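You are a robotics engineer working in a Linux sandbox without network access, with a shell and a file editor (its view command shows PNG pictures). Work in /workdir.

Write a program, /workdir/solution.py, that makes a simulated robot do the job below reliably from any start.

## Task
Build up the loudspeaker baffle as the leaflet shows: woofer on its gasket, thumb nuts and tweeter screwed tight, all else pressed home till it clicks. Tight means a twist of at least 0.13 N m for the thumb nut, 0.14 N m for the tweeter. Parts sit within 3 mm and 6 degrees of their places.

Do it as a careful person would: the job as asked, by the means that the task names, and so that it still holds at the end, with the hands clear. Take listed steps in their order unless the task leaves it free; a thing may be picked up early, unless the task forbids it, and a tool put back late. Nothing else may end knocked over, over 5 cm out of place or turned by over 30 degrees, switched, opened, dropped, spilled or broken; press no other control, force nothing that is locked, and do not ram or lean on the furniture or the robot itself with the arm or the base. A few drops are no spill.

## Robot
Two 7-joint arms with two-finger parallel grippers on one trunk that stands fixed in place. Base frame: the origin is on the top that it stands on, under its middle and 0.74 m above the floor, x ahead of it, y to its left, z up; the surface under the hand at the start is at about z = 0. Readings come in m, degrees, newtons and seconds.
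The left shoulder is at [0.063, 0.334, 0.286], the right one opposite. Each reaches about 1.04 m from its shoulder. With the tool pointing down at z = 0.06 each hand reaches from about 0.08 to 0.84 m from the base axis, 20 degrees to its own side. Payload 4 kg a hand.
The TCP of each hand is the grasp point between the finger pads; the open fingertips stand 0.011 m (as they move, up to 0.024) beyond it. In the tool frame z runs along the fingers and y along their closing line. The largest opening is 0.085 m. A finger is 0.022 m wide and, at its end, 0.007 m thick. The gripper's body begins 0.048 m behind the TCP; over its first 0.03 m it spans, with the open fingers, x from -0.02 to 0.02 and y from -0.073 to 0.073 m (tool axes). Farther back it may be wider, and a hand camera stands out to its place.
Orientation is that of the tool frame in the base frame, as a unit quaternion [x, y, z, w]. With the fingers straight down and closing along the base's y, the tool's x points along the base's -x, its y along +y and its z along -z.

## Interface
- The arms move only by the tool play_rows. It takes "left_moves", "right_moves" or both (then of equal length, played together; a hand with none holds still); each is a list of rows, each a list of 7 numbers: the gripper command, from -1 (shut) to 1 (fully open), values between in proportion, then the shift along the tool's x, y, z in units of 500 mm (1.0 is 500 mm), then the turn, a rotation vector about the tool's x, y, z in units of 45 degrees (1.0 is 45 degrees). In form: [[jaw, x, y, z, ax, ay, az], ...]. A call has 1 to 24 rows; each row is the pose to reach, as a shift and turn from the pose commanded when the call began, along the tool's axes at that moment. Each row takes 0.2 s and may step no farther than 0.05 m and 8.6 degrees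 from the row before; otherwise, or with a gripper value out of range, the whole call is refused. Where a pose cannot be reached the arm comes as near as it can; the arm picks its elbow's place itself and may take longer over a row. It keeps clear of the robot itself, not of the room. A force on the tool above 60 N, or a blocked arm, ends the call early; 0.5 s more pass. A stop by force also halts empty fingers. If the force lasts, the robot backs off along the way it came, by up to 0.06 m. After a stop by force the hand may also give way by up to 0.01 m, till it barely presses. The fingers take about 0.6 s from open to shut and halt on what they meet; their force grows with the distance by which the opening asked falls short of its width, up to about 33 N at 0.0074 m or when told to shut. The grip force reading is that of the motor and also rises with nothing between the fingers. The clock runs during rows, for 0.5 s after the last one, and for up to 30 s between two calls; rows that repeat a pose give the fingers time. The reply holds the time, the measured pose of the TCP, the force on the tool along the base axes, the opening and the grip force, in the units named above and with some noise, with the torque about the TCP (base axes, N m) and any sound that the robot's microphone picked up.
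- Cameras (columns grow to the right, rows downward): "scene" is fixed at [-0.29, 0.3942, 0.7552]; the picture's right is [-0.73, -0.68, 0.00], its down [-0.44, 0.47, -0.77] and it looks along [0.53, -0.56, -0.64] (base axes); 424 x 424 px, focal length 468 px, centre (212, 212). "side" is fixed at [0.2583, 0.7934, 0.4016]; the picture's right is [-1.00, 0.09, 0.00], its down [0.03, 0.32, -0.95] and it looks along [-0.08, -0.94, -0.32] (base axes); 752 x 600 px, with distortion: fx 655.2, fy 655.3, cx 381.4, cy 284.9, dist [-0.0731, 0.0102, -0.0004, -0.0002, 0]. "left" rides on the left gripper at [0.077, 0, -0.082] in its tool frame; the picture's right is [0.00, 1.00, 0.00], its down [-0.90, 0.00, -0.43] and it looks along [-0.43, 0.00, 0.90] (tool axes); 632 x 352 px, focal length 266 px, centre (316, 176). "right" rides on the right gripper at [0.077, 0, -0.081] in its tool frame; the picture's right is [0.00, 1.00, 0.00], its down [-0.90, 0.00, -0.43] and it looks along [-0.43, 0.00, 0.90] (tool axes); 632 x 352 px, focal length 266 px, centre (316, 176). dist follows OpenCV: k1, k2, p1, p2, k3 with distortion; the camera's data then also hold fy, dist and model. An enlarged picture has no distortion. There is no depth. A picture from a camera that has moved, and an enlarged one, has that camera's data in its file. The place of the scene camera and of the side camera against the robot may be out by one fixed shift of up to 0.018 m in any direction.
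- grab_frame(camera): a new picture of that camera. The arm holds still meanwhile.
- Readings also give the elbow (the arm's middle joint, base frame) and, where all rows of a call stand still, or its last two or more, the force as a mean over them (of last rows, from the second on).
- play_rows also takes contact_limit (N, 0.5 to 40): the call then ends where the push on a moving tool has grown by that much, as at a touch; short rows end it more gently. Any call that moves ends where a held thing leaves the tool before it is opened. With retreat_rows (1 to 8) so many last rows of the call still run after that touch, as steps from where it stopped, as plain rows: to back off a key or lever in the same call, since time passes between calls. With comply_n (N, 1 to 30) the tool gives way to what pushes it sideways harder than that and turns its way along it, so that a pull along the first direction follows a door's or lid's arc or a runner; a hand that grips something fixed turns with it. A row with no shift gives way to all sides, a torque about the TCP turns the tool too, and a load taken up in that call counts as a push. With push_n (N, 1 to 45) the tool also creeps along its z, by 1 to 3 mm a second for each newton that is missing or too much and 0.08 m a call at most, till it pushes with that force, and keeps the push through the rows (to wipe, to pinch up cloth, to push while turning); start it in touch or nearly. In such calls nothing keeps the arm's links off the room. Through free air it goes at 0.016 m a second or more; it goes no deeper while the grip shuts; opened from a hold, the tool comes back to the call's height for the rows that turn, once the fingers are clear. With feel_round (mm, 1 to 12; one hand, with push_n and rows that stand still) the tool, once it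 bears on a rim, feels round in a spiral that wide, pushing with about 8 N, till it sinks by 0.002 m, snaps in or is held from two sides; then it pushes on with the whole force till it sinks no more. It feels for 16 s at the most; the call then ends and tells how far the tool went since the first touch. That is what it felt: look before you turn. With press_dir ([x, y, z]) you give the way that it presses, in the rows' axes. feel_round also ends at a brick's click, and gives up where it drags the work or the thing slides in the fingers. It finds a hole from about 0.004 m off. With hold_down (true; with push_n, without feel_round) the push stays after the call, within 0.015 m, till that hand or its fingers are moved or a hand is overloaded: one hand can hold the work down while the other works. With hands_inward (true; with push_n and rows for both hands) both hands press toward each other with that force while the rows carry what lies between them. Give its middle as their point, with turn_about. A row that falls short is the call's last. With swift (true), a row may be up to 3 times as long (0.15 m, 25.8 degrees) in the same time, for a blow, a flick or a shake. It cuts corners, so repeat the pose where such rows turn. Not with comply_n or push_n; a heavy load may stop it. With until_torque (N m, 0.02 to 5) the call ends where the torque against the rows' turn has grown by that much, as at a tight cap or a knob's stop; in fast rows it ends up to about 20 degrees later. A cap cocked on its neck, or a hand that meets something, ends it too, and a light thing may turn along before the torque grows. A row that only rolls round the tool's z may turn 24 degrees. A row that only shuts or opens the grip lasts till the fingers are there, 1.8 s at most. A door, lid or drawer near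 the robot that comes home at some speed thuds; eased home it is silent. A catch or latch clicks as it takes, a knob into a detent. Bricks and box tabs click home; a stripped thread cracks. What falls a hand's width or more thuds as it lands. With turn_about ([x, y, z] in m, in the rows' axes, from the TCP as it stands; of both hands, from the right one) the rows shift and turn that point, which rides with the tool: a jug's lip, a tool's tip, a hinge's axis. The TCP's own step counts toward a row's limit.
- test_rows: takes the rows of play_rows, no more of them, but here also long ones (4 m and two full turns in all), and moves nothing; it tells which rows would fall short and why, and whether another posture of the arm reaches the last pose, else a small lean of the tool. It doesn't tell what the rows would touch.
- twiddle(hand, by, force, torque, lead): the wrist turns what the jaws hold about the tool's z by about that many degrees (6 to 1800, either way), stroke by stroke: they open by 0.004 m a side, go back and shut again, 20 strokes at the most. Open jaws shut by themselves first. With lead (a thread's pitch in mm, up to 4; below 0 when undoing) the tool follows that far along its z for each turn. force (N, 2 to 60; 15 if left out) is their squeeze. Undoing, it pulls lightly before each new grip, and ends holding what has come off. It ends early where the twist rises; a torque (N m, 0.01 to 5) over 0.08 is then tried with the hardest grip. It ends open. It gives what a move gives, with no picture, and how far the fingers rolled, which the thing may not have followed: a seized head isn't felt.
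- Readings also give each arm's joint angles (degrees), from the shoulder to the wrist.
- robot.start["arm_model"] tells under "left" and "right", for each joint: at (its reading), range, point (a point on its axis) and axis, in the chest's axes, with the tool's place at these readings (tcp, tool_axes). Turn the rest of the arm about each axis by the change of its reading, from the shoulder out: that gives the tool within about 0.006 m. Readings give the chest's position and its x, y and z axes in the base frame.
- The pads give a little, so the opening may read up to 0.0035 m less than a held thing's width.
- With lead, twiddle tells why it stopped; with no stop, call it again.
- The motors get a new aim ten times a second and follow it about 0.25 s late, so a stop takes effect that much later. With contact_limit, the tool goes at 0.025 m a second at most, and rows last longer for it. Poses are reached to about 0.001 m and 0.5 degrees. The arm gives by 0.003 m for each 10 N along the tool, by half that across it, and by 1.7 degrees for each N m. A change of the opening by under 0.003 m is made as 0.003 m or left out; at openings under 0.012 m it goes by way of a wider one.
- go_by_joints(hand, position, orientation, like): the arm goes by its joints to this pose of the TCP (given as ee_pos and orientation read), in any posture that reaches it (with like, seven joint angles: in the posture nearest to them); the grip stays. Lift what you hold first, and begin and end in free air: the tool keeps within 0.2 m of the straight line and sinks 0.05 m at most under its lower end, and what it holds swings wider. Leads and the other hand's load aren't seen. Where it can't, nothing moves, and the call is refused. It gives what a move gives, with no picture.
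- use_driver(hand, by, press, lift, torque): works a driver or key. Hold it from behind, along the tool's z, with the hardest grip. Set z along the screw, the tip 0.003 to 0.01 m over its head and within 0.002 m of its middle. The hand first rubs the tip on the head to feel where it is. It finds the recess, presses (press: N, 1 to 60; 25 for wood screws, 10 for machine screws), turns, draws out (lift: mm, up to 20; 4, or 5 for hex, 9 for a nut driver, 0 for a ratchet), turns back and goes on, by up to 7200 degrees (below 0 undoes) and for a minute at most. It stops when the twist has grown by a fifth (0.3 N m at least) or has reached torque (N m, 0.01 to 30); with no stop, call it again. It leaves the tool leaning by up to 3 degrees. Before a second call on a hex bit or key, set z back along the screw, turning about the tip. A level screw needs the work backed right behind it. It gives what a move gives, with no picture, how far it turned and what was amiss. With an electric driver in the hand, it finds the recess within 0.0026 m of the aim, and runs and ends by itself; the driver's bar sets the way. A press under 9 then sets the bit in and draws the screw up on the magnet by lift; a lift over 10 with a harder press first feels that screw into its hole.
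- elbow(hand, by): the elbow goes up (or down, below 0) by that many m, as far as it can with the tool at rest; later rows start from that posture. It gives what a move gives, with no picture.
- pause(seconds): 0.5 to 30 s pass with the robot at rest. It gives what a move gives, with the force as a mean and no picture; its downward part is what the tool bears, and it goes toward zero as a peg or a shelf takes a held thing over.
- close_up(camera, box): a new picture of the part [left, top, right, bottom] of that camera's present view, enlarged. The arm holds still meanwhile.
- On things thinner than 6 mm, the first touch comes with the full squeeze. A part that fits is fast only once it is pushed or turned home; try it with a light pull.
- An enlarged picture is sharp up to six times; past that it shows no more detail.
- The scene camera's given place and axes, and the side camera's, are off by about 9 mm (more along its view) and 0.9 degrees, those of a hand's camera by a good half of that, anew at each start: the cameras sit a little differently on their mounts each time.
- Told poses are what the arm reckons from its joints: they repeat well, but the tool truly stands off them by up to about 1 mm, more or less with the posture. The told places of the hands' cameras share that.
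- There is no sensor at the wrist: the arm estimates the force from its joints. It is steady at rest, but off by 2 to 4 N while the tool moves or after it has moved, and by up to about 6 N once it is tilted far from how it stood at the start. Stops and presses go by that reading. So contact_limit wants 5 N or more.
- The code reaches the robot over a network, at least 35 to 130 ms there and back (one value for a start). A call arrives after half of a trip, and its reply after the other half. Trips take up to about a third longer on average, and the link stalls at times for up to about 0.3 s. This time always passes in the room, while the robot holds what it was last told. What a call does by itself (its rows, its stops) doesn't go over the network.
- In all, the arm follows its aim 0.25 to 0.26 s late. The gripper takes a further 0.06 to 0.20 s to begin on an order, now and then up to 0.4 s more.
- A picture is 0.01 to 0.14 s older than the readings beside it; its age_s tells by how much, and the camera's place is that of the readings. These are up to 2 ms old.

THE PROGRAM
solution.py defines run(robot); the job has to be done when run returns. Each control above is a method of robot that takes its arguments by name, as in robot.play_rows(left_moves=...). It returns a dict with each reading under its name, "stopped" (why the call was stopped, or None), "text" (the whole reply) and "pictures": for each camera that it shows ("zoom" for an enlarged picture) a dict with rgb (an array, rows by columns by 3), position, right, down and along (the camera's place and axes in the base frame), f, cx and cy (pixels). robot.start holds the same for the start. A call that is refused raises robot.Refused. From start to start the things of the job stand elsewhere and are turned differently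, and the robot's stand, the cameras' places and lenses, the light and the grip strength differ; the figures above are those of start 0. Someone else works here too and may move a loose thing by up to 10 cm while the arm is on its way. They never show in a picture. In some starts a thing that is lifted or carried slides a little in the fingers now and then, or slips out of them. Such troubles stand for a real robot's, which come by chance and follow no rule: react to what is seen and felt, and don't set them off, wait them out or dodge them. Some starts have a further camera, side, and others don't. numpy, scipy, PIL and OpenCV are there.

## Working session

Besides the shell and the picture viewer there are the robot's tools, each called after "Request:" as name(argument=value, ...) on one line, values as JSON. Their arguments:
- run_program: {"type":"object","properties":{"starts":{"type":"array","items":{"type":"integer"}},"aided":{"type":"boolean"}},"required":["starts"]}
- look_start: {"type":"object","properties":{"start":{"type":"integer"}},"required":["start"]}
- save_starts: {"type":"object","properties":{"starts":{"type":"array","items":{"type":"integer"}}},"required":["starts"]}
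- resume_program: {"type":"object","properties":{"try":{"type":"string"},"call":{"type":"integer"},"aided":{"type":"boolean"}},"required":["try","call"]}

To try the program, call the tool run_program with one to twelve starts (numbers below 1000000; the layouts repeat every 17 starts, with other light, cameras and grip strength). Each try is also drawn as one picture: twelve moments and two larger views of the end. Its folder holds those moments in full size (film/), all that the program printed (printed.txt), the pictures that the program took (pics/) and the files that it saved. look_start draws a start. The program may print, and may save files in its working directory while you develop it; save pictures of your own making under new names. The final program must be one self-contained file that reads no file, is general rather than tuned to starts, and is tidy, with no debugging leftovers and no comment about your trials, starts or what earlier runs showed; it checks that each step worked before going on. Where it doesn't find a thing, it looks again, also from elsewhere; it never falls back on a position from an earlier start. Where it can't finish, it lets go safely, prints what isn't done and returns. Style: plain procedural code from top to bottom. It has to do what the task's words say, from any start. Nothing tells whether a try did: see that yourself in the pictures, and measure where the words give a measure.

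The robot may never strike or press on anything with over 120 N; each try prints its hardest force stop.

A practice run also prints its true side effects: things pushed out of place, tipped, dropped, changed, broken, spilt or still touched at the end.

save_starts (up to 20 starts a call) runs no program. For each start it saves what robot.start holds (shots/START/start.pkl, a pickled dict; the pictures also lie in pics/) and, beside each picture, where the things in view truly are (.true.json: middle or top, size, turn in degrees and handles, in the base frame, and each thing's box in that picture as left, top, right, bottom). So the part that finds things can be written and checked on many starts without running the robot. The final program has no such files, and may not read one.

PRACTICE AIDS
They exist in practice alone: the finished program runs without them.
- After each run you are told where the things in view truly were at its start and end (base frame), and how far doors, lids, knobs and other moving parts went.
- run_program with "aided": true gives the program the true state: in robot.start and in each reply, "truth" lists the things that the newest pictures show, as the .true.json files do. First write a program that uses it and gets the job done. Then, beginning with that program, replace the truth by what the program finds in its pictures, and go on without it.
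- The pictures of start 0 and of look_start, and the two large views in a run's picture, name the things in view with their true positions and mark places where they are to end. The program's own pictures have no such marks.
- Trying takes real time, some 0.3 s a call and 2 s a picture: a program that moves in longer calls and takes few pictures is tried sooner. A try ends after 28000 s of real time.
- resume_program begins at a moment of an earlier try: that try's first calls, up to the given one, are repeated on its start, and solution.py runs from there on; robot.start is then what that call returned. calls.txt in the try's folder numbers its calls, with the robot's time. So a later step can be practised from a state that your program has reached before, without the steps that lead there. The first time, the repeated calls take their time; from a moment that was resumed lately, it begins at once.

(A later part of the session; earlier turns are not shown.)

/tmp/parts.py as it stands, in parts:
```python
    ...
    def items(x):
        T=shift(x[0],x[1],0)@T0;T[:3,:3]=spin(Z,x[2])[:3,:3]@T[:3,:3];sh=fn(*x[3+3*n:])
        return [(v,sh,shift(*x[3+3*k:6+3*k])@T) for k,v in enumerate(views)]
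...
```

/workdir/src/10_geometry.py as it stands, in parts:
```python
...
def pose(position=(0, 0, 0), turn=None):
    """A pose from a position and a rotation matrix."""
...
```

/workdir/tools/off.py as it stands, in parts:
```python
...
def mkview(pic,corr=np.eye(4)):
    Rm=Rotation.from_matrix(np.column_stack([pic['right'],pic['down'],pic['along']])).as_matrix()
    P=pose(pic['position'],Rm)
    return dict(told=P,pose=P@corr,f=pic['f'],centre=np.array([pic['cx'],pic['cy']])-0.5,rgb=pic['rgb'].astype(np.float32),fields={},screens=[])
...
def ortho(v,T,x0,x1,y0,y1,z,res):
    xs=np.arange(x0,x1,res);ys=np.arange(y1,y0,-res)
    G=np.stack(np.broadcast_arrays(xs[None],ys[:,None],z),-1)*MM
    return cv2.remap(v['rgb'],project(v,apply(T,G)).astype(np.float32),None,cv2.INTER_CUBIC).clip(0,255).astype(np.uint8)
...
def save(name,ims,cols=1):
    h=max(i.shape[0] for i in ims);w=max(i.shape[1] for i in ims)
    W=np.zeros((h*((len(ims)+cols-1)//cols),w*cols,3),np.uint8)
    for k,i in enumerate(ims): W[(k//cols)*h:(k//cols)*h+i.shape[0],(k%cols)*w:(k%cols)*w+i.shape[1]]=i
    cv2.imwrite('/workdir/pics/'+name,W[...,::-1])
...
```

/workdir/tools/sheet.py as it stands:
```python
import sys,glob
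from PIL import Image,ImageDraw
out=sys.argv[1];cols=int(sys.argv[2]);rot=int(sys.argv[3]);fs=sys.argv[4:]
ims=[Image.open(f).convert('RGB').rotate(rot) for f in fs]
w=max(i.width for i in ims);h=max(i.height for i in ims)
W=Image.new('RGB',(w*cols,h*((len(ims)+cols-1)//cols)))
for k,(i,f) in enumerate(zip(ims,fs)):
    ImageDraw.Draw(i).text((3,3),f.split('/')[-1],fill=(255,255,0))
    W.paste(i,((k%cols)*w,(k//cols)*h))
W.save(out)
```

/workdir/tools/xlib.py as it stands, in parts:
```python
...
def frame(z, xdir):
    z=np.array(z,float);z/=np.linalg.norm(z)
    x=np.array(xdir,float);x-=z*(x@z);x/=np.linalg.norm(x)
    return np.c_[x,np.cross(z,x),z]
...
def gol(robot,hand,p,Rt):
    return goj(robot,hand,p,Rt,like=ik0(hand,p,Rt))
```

```bash
cd /workdir; d=$(ls -d runs/*start0 | tail -1); python3 tools/sheet.py pics/b.png 3 0 $d/pics/*zoom.png
```

```text
(no output)
```

View /workdir/pics/b.png

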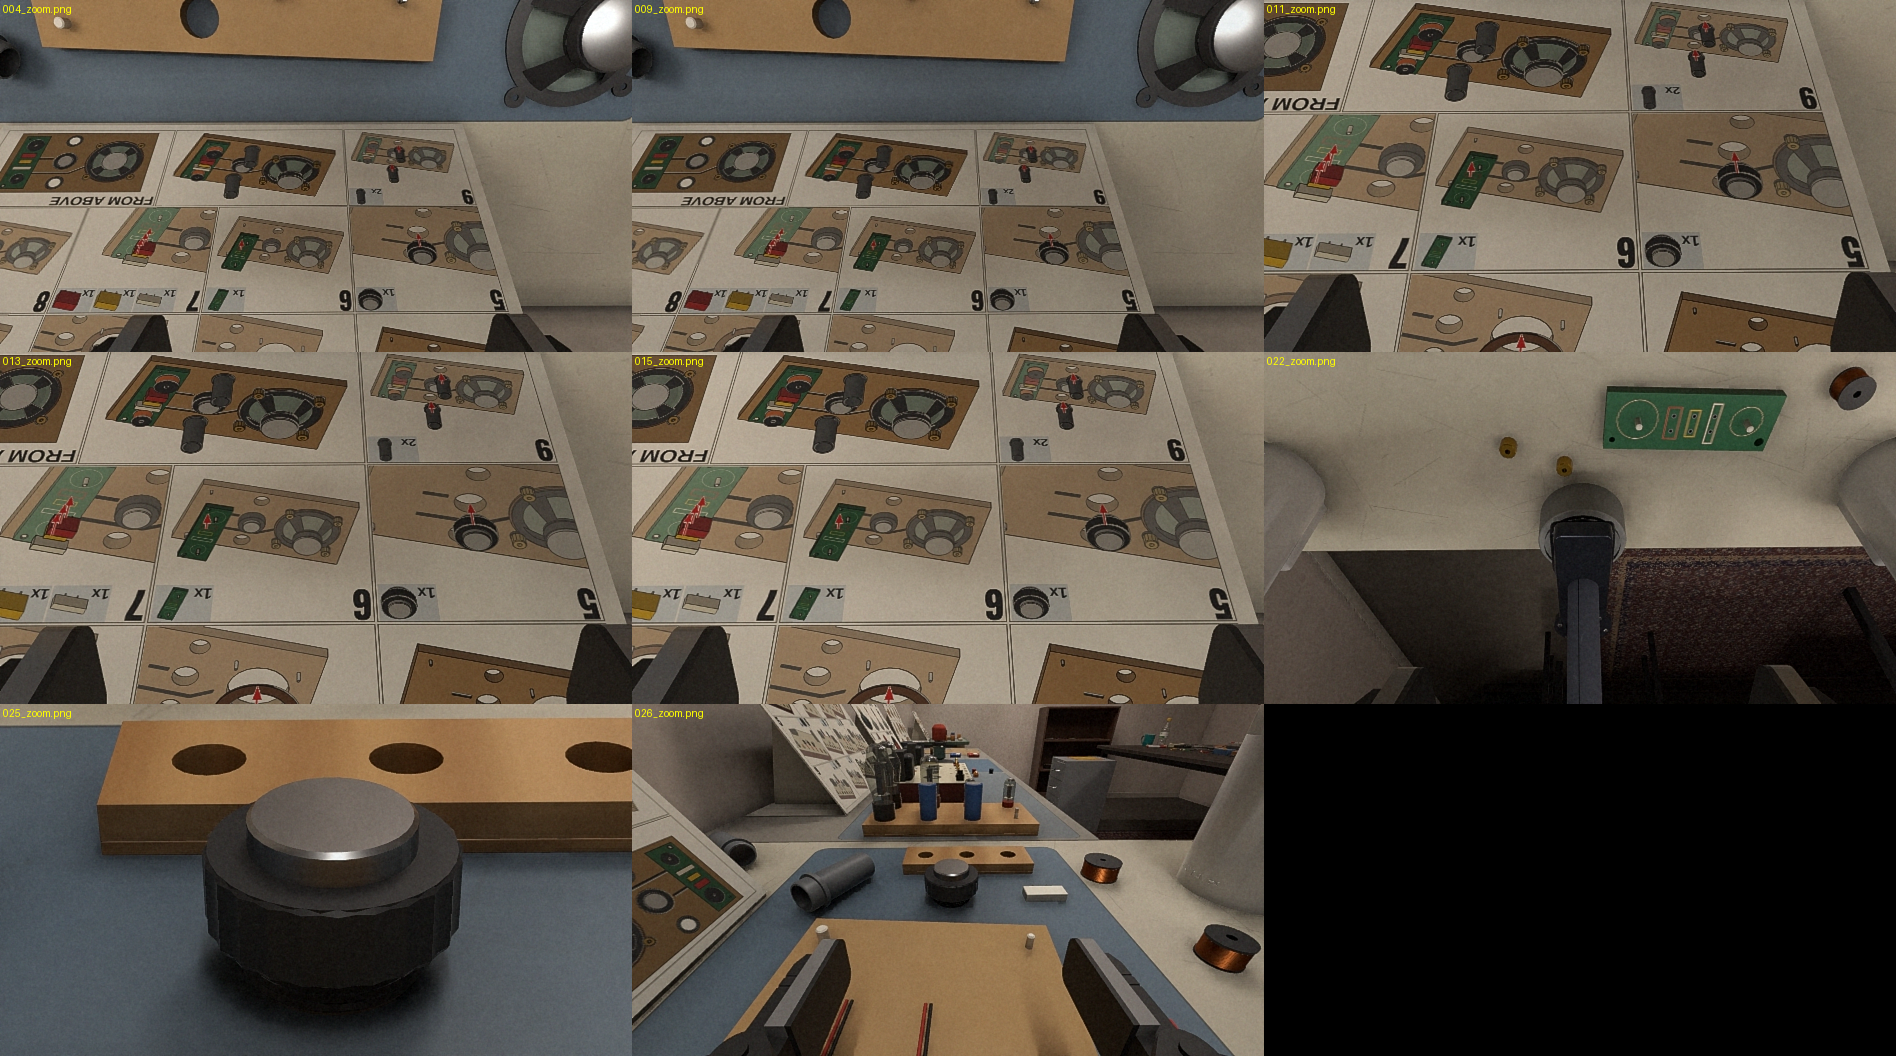

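```bash
cd /workdir; cat tools/xlib.py > solution.py; cat >> solution.py <<'E'
def run(robot):
    log=[]
    def go(hand,p,Rt):
        try: r=gol(robot,hand,p,Rt)
        except robot.Refused as e:
            print('refused',hand,p,e); return
        log.append(('go',hand,{k:v for k,v in r.items() if k!='pictures'},(p,Rt)))
    def shot(cam,box):
        r=robot.close_up(camera=cam,box=box); log.append(('shot',cam,None,r['pictures']['zoom']))
    def rows(hand,rs,**k):
        r=robot.play_rows(**{hand+'_moves':rs},**k); log.append(('go',hand,{k:v for k,v in r.items() if k!='pictures'},rs)); return r
    go('left',[0.42,0.10,0.17],frame([0,0,-1],[1,0,0]))
    B=[90,0,420,330]
    shot('side',B)
    rows('left',[[1,0,0,0,0,0,-0.5*i] for i in (1,2,3,4,4)])
    shot('side',B)
    for j in (0.0,-0.55,-1):
        r=rows('left',[[j,0,0,0,0,0,0]]*2)
        shot('side',[150,160,360,330])
    r0=rows('left',[[1,0,0,0,0,0,0]]*2)
    def pr(n,r): print(n,r['time_s'],r['left_ee_pos'],r['left_orientation'],r['left_force'])
    pr('rest',r0)
    for k in range(3): pr('small',rows('left',[[1,0.001,0,0,0,0,0.005]]))
    pr('still',rows('left',[[1,0,0,0,0,0,0]]))
    pr('fast',rows('left',[[1,0.09*i,0,0,0,0,0] for i in (1,2,3)]))
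    pr('still',rows('left',[[1,0,0,0,0,0,0]]))
    pr('back',rows('left',[[1,-0.09*i,0,0,0,0,0] for i in (1,2,3,3)]))
    print(robot.test_rows(left_moves=[[1,0.3,0,0,0,0,0],[1,0.3,0,0,0,0,3],[1,1.5,0,0,0,0,3]]))
    print(robot.test_rows(left_moves=[[1,0.3,0,0,0,0,0]]))
    pr('down',rows('left',[[1,0,0,0.09*i,0,0,0] for i in (1,2,3)]))
    r=rows('left',[[1,0,0,0.1,0,0,0]],contact_limit=6); print(r['text'],r['stopped'],list(r))
    pr('still',rows('left',[[1,0,0,0,0,0,0]]*2))
    pr('up',rows('left',[[1,0,0,-0.02,0,0,0]]*2))
    pickle.dump(log,open('log.pkl','wb'))
E
```

```text
(no output)
```

Request:
run_program(starts=[0], aided=true)

```text
start 0: the program ran to its end; ended at 31 s after 24 calls; force stops 0; side effects: none; picture: runs/006_start0/film.png
truly, at the start (base frame, m): loudspeaker baffle middle [0.389, -0.099, 0.018], turned -92.0 degrees; woofer gasket middle [0.276, 0.164, 0.01], turned 106.0 degrees; woofer middle [0.464, 0.182, 0.026], turned -84.0 degrees; thumb nut middle [0.098, 0.074, 0.007], turned -100.0 degrees; thumb nut middle [0.235, 0.023, 0.007], turned -71.0 degrees; thumb nut middle [0.076, 0.018, 0.007], turned 120.0 degrees; thumb nut middle [0.248, -0.22, 0.007], turned -125.0 degrees; tweeter middle [0.352, -0.319, 0.018], turned 106.0 degrees; port tube middle [0.627, -0.408, 0.017], turned -38.0 degrees; port tube middle [0.467, -0.329, 0.017], turned -117.0 degrees; crossover board middle [0.125, -0.101, 0.013], turned 178.0 degrees; large coil middle [0.183, -0.363, 0.01], turned -122.0 degrees; small coil middle [0.155, -0.238, 0.01], turned 109.0 degrees; bass capacitor middle [0.243, -0.167, 0.007], turned 90.0 degrees; treble capacitor middle [0.238, -0.113, 0.005], turned 32.0 degrees; ceramic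 resistor middle [0.259, -0.323, 0.005], turned -180.0 degrees
truly, at the end (base frame, m): loudspeaker baffle middle [0.389, -0.099, 0.018], turned -92.0 degrees; woofer gasket middle [0.276, 0.164, 0.01], turned 106.0 degrees; woofer middle [0.464, 0.182, 0.026], turned -84.0 degrees; thumb nut middle [0.098, 0.074, 0.007], turned -100.0 degrees; thumb nut middle [0.235, 0.023, 0.007], turned -71.0 degrees; thumb nut middle [0.076, 0.018, 0.007], turned 120.0 degrees; thumb nut middle [0.248, -0.22, 0.007], turned -125.0 degrees; tweeter middle [0.352, -0.319, 0.018], turned 106.0 degrees; port tube middle [0.627, -0.408, 0.017], turned -38.0 degrees; port tube middle [0.467, -0.329, 0.017], turned -117.0 degrees; crossover board middle [0.125, -0.101, 0.013], turned 178.0 degrees; large coil middle [0.183, -0.363, 0.01], turned -122.0 degrees; small coil middle [0.155, -0.238, 0.01], turned 109.0 degrees; bass capacitor middle [0.243, -0.167, 0.007], turned 90.0 degrees; treble capacitor middle [0.238, -0.113, 0.005], turned 32.0 degrees; ceramic resistor middle [0.259, -0.323, 0.005], turned -180.0 degrees
.363, 0.01], 'size': [0.038, 0.038, 0.02], 'yaw': -122.0, 'tilt': 0, 'foot_top_z': [0.0, 0.02]}, {'name': 'small coil', 'centre': [0.155, -0.238, 0.01], 'size': [0.029, 0.029, 0.02], 'yaw': 109.0, 'tilt': 0, 'foot_top_z': [0.0, 0.02]}, {'name': 'bass capacitor', 'centre': [0.243, -0.167, 0.007], 'size': [0.032, 0.013, 0.033], 'yaw': 90.0, 'tilt': 90, 'foot_top_z': [0.0, 0.013]}, {'name': 'treble capacitor', 'centre': [0.238, -0.113, 0.005], 'size': [0.027, 0.01, 0.028], 'yaw': 32.0, 'tilt': 90, 'foot_top_z': [0.0, 0.01]}, {'name': 'ceramic resistor', 'centre': [0.259, -0.323, 0.005], 'size': [0.04, 0.009, 0.024], 'yaw': -180.0, 'tilt': 90, 'foot_top_z': [0.0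, 0.009]}], 'pictures': {}}
down 26.7 [0.4197, 0.1021, 0.0348] [0.711, 0.703, -0.001, -0.002] [1.0, 0.2, 0.3]
time_s: 28.9
left_ee_pos: [0.4203, 0.1014, 0.0108]
left_orientation: [0.711, 0.703, -0.001, -0.001]
left_force: [-1.1, 0.4, 1.1]
left_moment: [-0.19, -0.29, 0.07]
left_gripper_width: 0.0853
left_gripper_force: 0.1
left_joint angles: [66.3, 53.1, 53.3, 111.8, -59.4, 48.2, -68.3]
left_elbow: [0.204, 0.0218, 0.534]
right_ee_pos: [0.4163, -0.52, 0.2735]
right_orientation: [0.003, 1.0, 0.002, 0.002]
right_force: [0.0, 0.0, 0.1]
right_moment: [-0.01, 0.03, 0.01]
right_gripper_width: 0.0853
right_gripper_force: 0.0
right_joint angles: [-0.5, 16.4, 36.6, 96.4, -10.5, 70.5, -140.8]
right_elbow: [0.182, -0.338, 0.688]
left joints allow a turn about the tool's z of: [360.0, -120.0]
chest position: [0.0, -0.0, 0.2857]
chest axes: [[1.0, 0.0, 0.0], [0.0, 1.0, 0.0], [0.0, 0.0, 1.0]]
stopped in row 1 (left hand): the force on the tool changed by as much as was asked; the commanded pose now lies on the row's line, as far along as the tool got stopped in row 1 (left hand): the force on the tool changed by as much as was asked; the commanded pose now lies on the row's line, as far along as the tool got ['stopped', 'text', 'time_s', 'left_ee_pos', 'left_orientation', 'left_force', 'left_moment', 'left_gripper_width', 'left_gripper_force', 'left_joint angles', 'left_elbow', 'right_ee_pos', 'right_orientation', 'right_force', 'right_moment', 'right_gripper_width', 'right_gripper_force', 'right_joint angles', 'right_elbow', "left joints allow a turn about the tool's z of", 'chest position', 'chest axes', 'stopped in row 1 (left hand)', 'truth', 'pictures']
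still 29.9 [0.4202, 0.1015, 0.0108] [0.711, 0.703, -0.001, -0.001] [-0.9, 0.4, 1.0]
up 31.0 [0.4195, 0.1016, 0.0205] [0.711, 0.703, 0.0, -0.001] [-0.2, -0.6, 0.3]
```

```bash
cd /workdir; cat > /tmp/h.py <<'E'
exec(open('/workdir/tools/off.py').read())
d=sorted(glob.glob('/workdir/runs/*start0'))[-1]
log=pickle.load(open(d+'/log.pkl','rb'));ims=[]
for l in log:
    if l[0]=='go': T=pose(l[2]['left_ee_pos'],Rotation.from_quat(l[2]['left_orientation']).as_matrix()); continue
    v=mkview(l[3]);v['rgb']=255*(v['rgb']/255)**.6
    F=pose(T[:3,3],np.array([[1,0,0],[0,0,-1],[0,1,0]]))
    im=ortho(v,F,-130,130,-40,260,0,0.5)
    for g in range(-120,130,20): cv2.line(im,((g+130)*2,0),((g+130)*2,600),(0,255,0) if g else (255,0,0),1)
    for g in range(-20,260,20): cv2.line(im,(0,(260-g)*2),(520,(260-g)*2),(0,255,0) if g%100 else (255,0,0),1)
    ims.append(im)
save('a.png',ims,3)
E
python3 /tmp/h.py
```

```text
(no output)
```

View /workdir/pics/a.png

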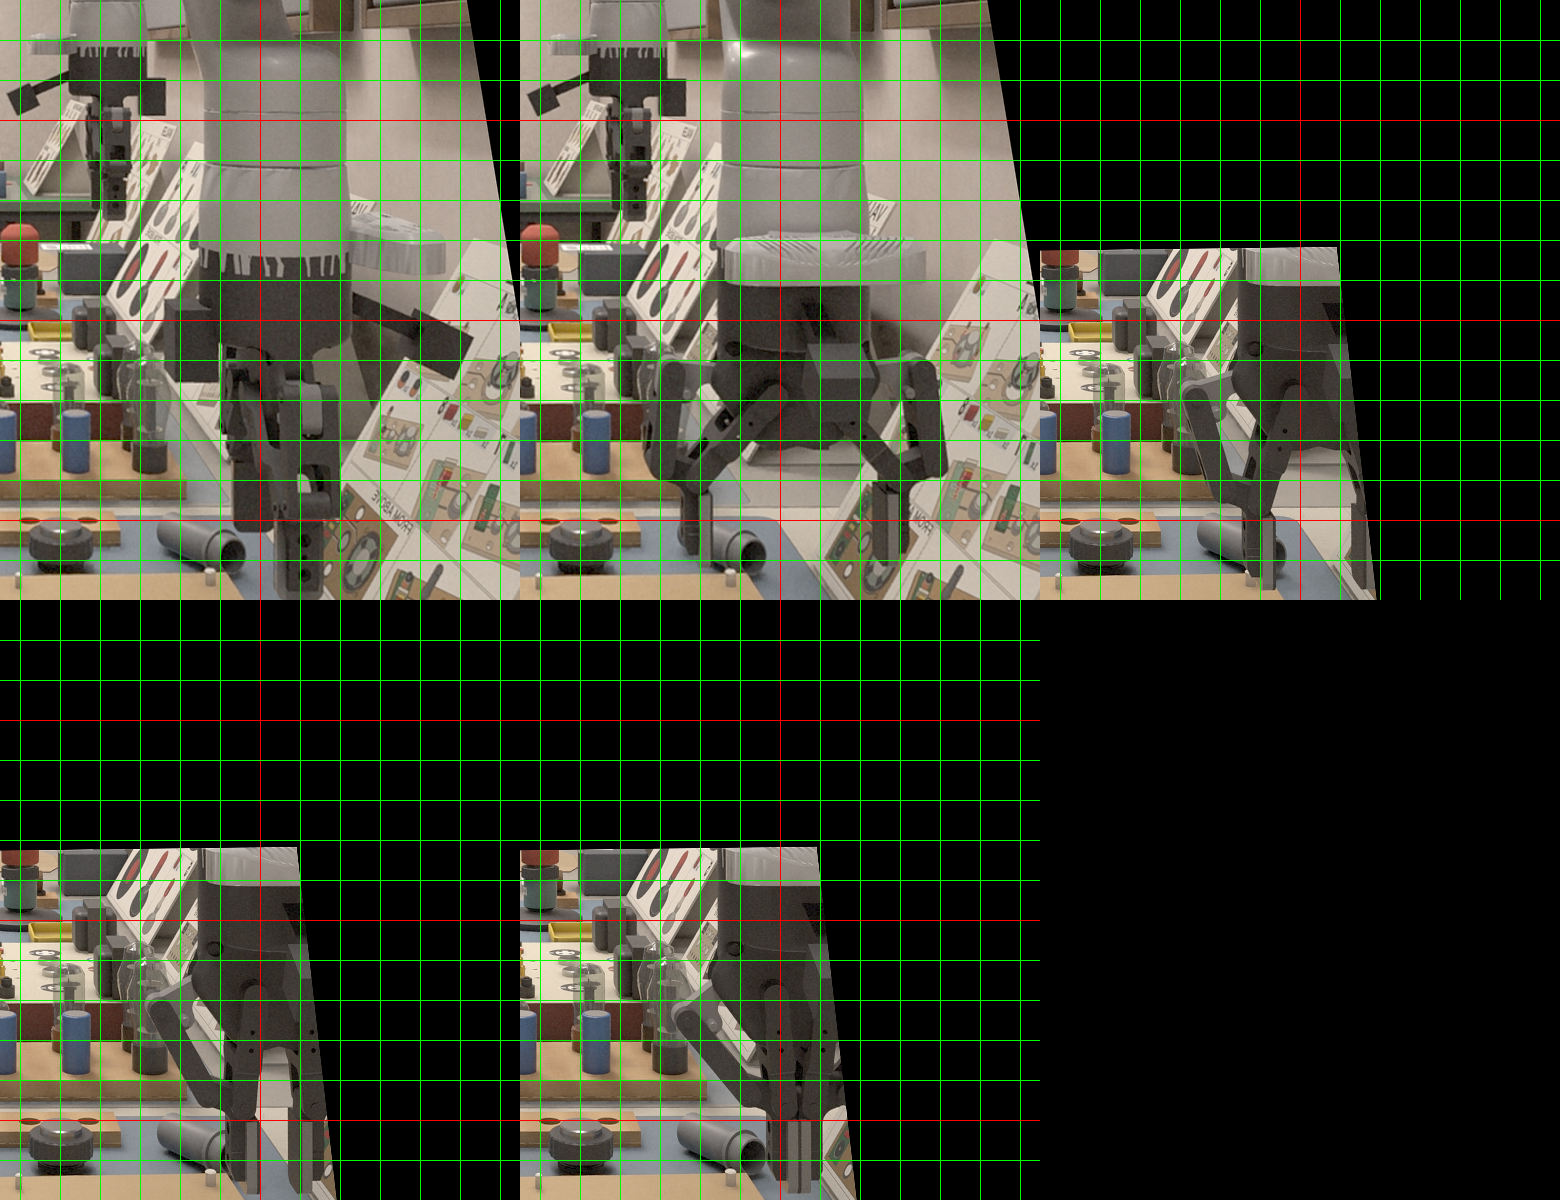

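```bash
cd /workdir; ls; ls src tools runs; cut -c1-400 runs/006_start0/printed.txt | head -40
```

```text
pics
runs
shots
solution.py
src
start0
summ.txt
tools
runs:
002_start0
003_start0
004_start0
004_start2
004_start3
004_start4
005_start0
006_start0

src:
10_geometry.py
30_edges.py

tools:
maps.py
off.py
sheet.py
summ.py
xlib.py
rest 17.9 [0.4199, 0.0995, 0.1702] [0.708, 0.707, 0.0, 0.002] [0.2, 0.9, 0.1]
small 18.8 [0.4199, 0.1009, 0.1702] [0.708, 0.707, 0.0, 0.002] [0.1, 1.1, 0.3]
small 19.6 [0.4198, 0.1008, 0.1702] [0.711, 0.704, 0.001, 0.002] [-0.1, 0.8, -0.2]
small 20.5 [0.4198, 0.1008, 0.1704] [0.711, 0.704, 0.001, 0.002] [-0.2, 0.8, -0.2]
still 21.3 [0.4198, 0.1008, 0.1703] [0.711, 0.704, 0.001, 0.002] [-0.1, 0.8, -0.2]
fast 22.7 [0.4211, 0.237, 0.17] [0.711, 0.703, -0.001, 0.0] [-1.0, -1.8, -0.8]
still 23.5 [0.4215, 0.2365, 0.1699] [0.711, 0.703, -0.001, -0.001] [-1.0, -1.9, -0.8]
back 25.1 [0.4197, 0.1013, 0.1701] [0.712, 0.702, 0.0, -0.001] [-0.7, -1.5, 0.6]
{'stopped': None, 'text': 'every row is in reach', 'every row is in reach': '', 'truth': [{'name': 'loudspeaker baffle', 'centre': [0.389, -0.099, 0.018], 'size': [0.32, 0.18, 0.035], 'yaw': -92.0, 'tilt': 0, 'foot_top_z': [0.0, 0.035]}, {'name': 'woofer gasket', 'centre': [0.276, 0.164, 0.01], 'size': [0.126, 0.126, 0.003], 'yaw': 106.0, 'tilt': 0, 'foot_top_z': [0.008, 0.011]}, {'name': 'woofer'
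{'stopped': None, 'text': 'every row is in reach', 'every row is in reach': '', 'truth': [{'name': 'loudspeaker baffle', 'centre': [0.389, -0.099, 0.018], 'size': [0.32, 0.18, 0.035], 'yaw': -92.0, 'tilt': 0, 'foot_top_z': [0.0, 0.035]}, {'name': 'woofer gasket', 'centre': [0.276, 0.164, 0.01], 'size': [0.126, 0.126, 0.003], 'yaw': 106.0, 'tilt': 0, 'foot_top_z': [0.008, 0.011]}, {'name': 'woofer'
down 26.7 [0.4197, 0.1021, 0.0348] [0.711, 0.703, -0.001, -0.002] [1.0, 0.2, 0.3]
time_s: 28.9
left_ee_pos: [0.4203, 0.1014, 0.0108]
left_orientation: [0.711, 0.703, -0.001, -0.001]
left_force: [-1.1, 0.4, 1.1]
left_moment: [-0.19, -0.29, 0.07]
left_gripper_width: 0.0853
left_gripper_force: 0.1
left_joint angles: [66.3, 53.1, 53.3, 111.8, -59.4, 48.2, -68.3]
left_elbow: [0.204, 0.0218, 0.534]
right_ee_pos: [0.4163, -0.52, 0.2735]
right_orientation: [0.003, 1.0, 0.002, 0.002]
right_force: [0.0, 0.0, 0.1]
right_moment: [-0.01, 0.03, 0.01]
right_gripper_width: 0.0853
right_gripper_force: 0.0
right_joint angles: [-0.5, 16.4, 36.6, 96.4, -10.5, 70.5, -140.8]
right_elbow: [0.182, -0.338, 0.688]
left joints allow a turn about the tool's z of: [360.0, -120.0]
chest position: [0.0, -0.0, 0.2857]
chest axes: [[1.0, 0.0, 0.0], [0.0, 1.0, 0.0], [0.0, 0.0, 1.0]]
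stopped in row 1 (left hand): the force on the tool changed by as much as was asked; the commanded pose now lies on the row's line, as far along as the tool got stopped in row 1 (left hand): the force on the tool changed by as much as was asked; the commanded pose now lies on the row's line, as far along as the tool got ['stopped', 'text', 'time_s', 'left_ee_pos', 'left_orientation', 'left_force',
still 29.9 [0.4202, 0.1015, 0.0108] [0.711, 0.703, -0.001, -0.001] [-0.9, 0.4, 1.0]
up 31.0 [0.4195, 0.1016, 0.0205] [0.711, 0.703, 0.0, -0.001] [-0.2, -0.6, 0.3]
```

```bash
cd /workdir; cat src/10_geometry.py src/30_edges.py
```

```text
import cv2
import numpy as np
from scipy.spatial.transform import Rotation

MM = 0.001
X, Y, Z = np.eye(3)


# ---------------------------------------------------------------- poses (4 x 4 matrices)

def pose(position=(0, 0, 0), turn=None):
    """A pose from a position and a rotation matrix."""
    out = np.eye(4)
    out[:3, 3] = position
    if turn is not None:
        out[:3, :3] = turn
    return out


def shift(x, y, z):
    return pose((x, y, z))


def spin(axis, degrees):
    return pose(turn=Rotation.from_rotvec(np.radians(degrees) * np.asarray(axis, float)).as_matrix())


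def inverse(T):
    return pose(-T[:3, :3].T @ T[:3, 3], T[:3, :3].T)


def apply(T, points):
    return np.asarray(points) @ T[:3, :3].T + T[:3, 3]


def unit(v):
    v = np.asarray(v, float)
    return v / np.maximum(np.linalg.norm(v, axis=-1, keepdims=True), 1e-12)


def axes(z, x):
    """The rotation whose z is given and whose x is nearest to the given x."""
    z = unit(z)
    x = unit(x - z * np.dot(x, z))
    return np.column_stack([x, np.cross(z, x), z])


def nudge(step):
    """A pose from a shift (m) and a rotation vector (radians)."""
    return pose(step[:3], cv2.Rodrigues(np.asarray(step[3:], float))[0])


def difference(A, B):
    """The shift and rotation vector that lead from A to B, in A's axes."""
    D = inverse(A) @ B
    return np.concatenate([D[:3, 3], Rotation.from_matrix(D[:3, :3]).as_rotvec()])


def apart(A, B):
    """Distance (m) and angle (degrees) between two poses."""
    d = difference(A, B)
    return np.linalg.norm(d[:3]), np.degrees(np.linalg.norm(d[3:]))


def heading(v):
    return np.degrees(np.arctan2(v[1], v[0]))


def wrap(degrees, period=360):
    return (degrees + period / 2) % period - period / 2


# ---------------------------------------------------------------- fitting shapes to edges in a picture

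def project(view, points):
    """Pixels (counted so that a pixel's middle is whole) of points given in the base frame."""
    p = (points - view["pose"][:3, 3]) @ view["pose"][:3, :3]
    return view["f"] * p[..., :2] / np.maximum(p[..., 2:], 0.01) + view["centre"]


def on_level(view, pixels, z):
    """The points at height z that these pixels show."""
    rays = np.concatenate([(np.asarray(pixels, float) - view["centre"]) / view["f"],
                           np.ones(np.shape(pixels)[:-1] + (1,))], -1) @ view["pose"][:3, :3].T
    eye = view["pose"][:3, 3]
    return eye + rays * (z - eye[2]) / np.minimum(rays[..., 2:], -0.05)


def in_picture(view, pixels, border=2):
    rows, columns = view["rgb"].shape[:2]
    return ((pixels >= border) & (pixels < np.array([columns, rows]) - 1 - border)).all(-1)


def hidden(solids, points, eye, shrink=0.35 * MM):
    """Which points one of the solids hides from the eye (all in the solids' frame)."""
    rays = eye - points
    rays = np.where(np.abs(rays) < 1e-9, 1e-9, rays)
    out = np.zeros(len(points), bool)
    for kind, middle, half in solids:
        start, half = points - middle, np.maximum(half - shrink, 0.1 * MM)
        a, b = (-half - start) / rays, (half - start) / rays
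        enter, leave = np.minimum(a, b), np.maximum(a, b)
        if kind == "drum":
            qa = (rays[:, :2] ** 2).sum(1)
            qb = (rays[:, :2] * start[:, :2]).sum(1)
            room = qb ** 2 - qa * ((start[:, :2] ** 2).sum(1) - half[0] ** 2)
            root = np.where(room > 0, np.sqrt(np.abs(room)), -1.0)
            enter[:, 0] = enter[:, 1] = (-qb - root) / qa
            leave[:, 0] = leave[:, 1] = (-qb + root) / qa
        out |= np.maximum(enter.max(1), 0) < np.minimum(leave.min(1), 1)
    return out


def line_points(a, b, step):
    n = max(int(np.linalg.norm(b - a) / step), 1)
    t = (np.arange(n)[:, None] + 1) / (n + 1)
    return a + t * (b - a), np.tile(unit(b - a), (n, 1))


def ring_points(middle, radius, step):
    a = np.linspace(0, 2 * np.pi, max(int(2 * np.pi * radius / step), 10), endpoint=False)
    out = np.column_stack([np.cos(a), np.sin(a), 0 * a])
    return middle + radius * out, np.cross(Z, out)


def outline(shape, eye, step):
    """Points on the edges of a shape that the eye sees, with the edges' directions (shape's frame)."""
    found = [ring_points(m, r, step) for m, r in shape.get("rings", [])]
    found += [line_points(a, b, step) for a, b in shape.get("lines", [])]
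    for kind, middle, half in shape["solids"]:
        if kind == "drum":
            found += [ring_points(middle + s * half[2] * Z, half[0], step) for s in (-1, 1)]
            toward = (eye - middle) * (1, 1, 0)
            cosine = half[0] / max(np.linalg.norm(toward), 1e-6)
            for s in (-1, 1) if cosine < 0.8 else ():
                side = half[0] * (cosine * unit(toward) + s * np.sqrt(1 - cosine ** 2) * np.cross(Z, unit(toward)))
                found.append(line_points(middle + side - half[2] * Z, middle + side + half[2] * Z, step))
        elif kind == "box":
            rounding = shape.get("rounding", 0)
            for along, a, b in ((X, Y, Z), (Y, Z, X), (Z, X, Y)):
                for a, b in ((a, b), (-a, b), (a, -b), (-a, -b)):
                    edge = middle + (a + b) * (half - rounding)
                    seen = [np.dot(eye - edge, n) > 0 for n in (a, b)]
                    if any(seen):
                        out = unit(a + b) if all(seen) else unit(np.cross(along, eye - edge))
                        edge = edge + rounding * out * np.sign(np.dot(out, a + b))
                        found.append(line_points(edge - along * half, edge + along * half, step))
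    points, directions = (np.concatenate(v) for v in zip(*found))
    keep = ~hidden(shape["solids"], points, eye)
    return points[keep], directions[keep]


def visible_edges(view, shape, T, screens=(), spacing=5):
    """The outline of a shape at T as far as the picture shows it; screens are (solids, pose) in front of it."""
    eye = view["pose"][:3, 3]
    step = spacing * np.linalg.norm(T[:3, 3] - eye) / view["f"]
    points, directions = outline(shape, apply(inverse(T), eye), step)
    world = apply(T, points)
    keep = in_picture(view, project(view, world))
    for solids, S in [*screens, *view["screens"]]:
        back = inverse(S)
        keep &= ~hidden(solids, apply(back, world), apply(back, eye), -0.5 * MM)
    return points[keep], directions[keep]


def pixels_and_normals(view, T, points, directions):
    pixels = project(view, apply(T, points))
    along = unit(project(view, apply(T, points + 1e-4 * directions)) - pixels)
    return pixels, along[:, ::-1] * (1, -1)


def edge_field(view, blur):
    """Per pixel the direction of the edge (angle doubled), of length near 1 where an edge is clear."""
    blur = round(blur, 1)
    if blur not in view["fields"]:
        soft = cv2.GaussianBlur(np.sqrt(view["rgb"] + 20), (0, 0), blur)
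        gx, gy = (cv2.Sobel(soft, cv2.CV_32F, a, 1 - a, scale=blur / 8) for a in (1, 0))
        xx, yy, xy = (gx * gx).sum(2), (gy * gy).sum(2), (gx * gy).sum(2)
        floor = 4 * np.median((xx + yy)[::4, ::4]) + 0.012
        view["fields"][blur] = np.dstack([xx - yy, 2 * xy]) / (xx + yy + floor)[..., None]
    return view["fields"][blur]


def edge_scores(view, poses, points, directions, blur):
    """For each of many poses, how well the picture's edges follow the outline (-1 to 1)."""
    field = edge_field(view, blur)
    turns, places = poses[:, :3, :3].transpose(0, 2, 1), poses[:, None, :3, 3]
    pixels = project(view, points @ turns + places)
    along = unit(project(view, (points + 1e-4 * directions) @ turns + places) - pixels)
    inside = in_picture(view, pixels, 0)
    at = np.where(inside[..., None], np.rint(pixels), 0).astype(int)
    g = field[at[..., 1], at[..., 0]]
    fit = g[..., 0] * (along[..., 1] ** 2 - along[..., 0] ** 2) - 2 * g[..., 1] * along[..., 0] * along[..., 1]
    return (fit * inside).mean(1)


def nearest_edges(view, pixels, normals, reach):
    """Along each normal, the offset of the best edge within reach (pixels) and how clear it is (0 to 1)."""
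    offsets = np.arange(-np.ceil(reach) - 4, np.ceil(reach) + 4.1, 0.5)
    strip = 0
    for side in (-1.5, -0.5, 0.5, 1.5):
        at = (pixels + side * normals[:, ::-1] * (1, -1))[:, None] + offsets[:, None] * normals[:, None]
        strip = strip + cv2.remap(view["rgb"], at.astype(np.float32), None, cv2.INTER_LINEAR,
                                  borderMode=cv2.BORDER_REPLICATE) / 4
    t = np.arange(-6, 7)
    slope = t * np.exp(-t ** 2 / 8.0)
    strength = np.linalg.norm(cv2.filter2D(strip, -1, (slope / slope[7:].sum())[None]), axis=2)
    clear = strength ** 2 / (strength ** 2 + 10.0 ** 2)
    peak = (strength >= np.roll(strength, 1, 1)) & (strength > np.roll(strength, -1, 1))
    merit = peak * (np.abs(offsets) <= reach) * clear * strength ** 0.3 * np.exp(-(offsets / reach) ** 2)
    best = np.clip(merit.argmax(1), 1, len(offsets) - 2)
    rows = np.arange(len(pixels))
    a, b, c = (strength[rows, best + k] for k in (-1, 0, 1))
    exact = offsets[best] + 0.5 * np.clip(0.5 * (c - a) / np.maximum(2 * b - a - c, 1e-6), -1, 1)
    return exact, np.where(merit[rows, best] > 0, clear[rows, best], 0)


def refine(view, shape, T, frame, freedom, screens=(), reaches=(6, 4, 3, 2.5, 2, 2)):
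    """Move the shape onto the picture's edges.

    freedom tells how far it may be off along (m) and about (radians) the axes of frame.
    Returns its pose and the share of its outline that lies on edges.
    """
    free = np.flatnonzero(freedom)
    basis = np.eye(6)[free] * np.asarray(freedom)[free, None]
    local, total, share = inverse(frame) @ T, np.zeros(len(free)), 0.0
    for reach in reaches:
        points, directions = visible_edges(view, shape, T, screens)
        if len(points) < 12:
            return T, 0.0
        pixels, normals = pixels_and_normals(view, T, points, directions)
        offsets, clear = nearest_edges(view, pixels, normals, reach)
        moved = [project(view, apply(frame @ nudge((total + 0.01 * e) @ basis) @ local, points))
                 for e in np.eye(len(free))]
        J = np.column_stack([100 * ((m - pixels) * normals).sum(1) for m in moved])
        step = np.zeros(len(free))
        for _ in range(4):
            weight = clear / (1 + ((offsets - J @ step) / (0.3 * reach)) ** 2) ** 2 / 9
            step = np.linalg.solve(J.T * weight @ J + np.eye(len(free)), J.T * weight @ offsets - total)
        total += step
        T = frame @ nudge(total @ basis) @ local
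        share = np.mean((clear > 0.4) & (np.abs(offsets - J @ step) < 1.5))
    return T, share
```

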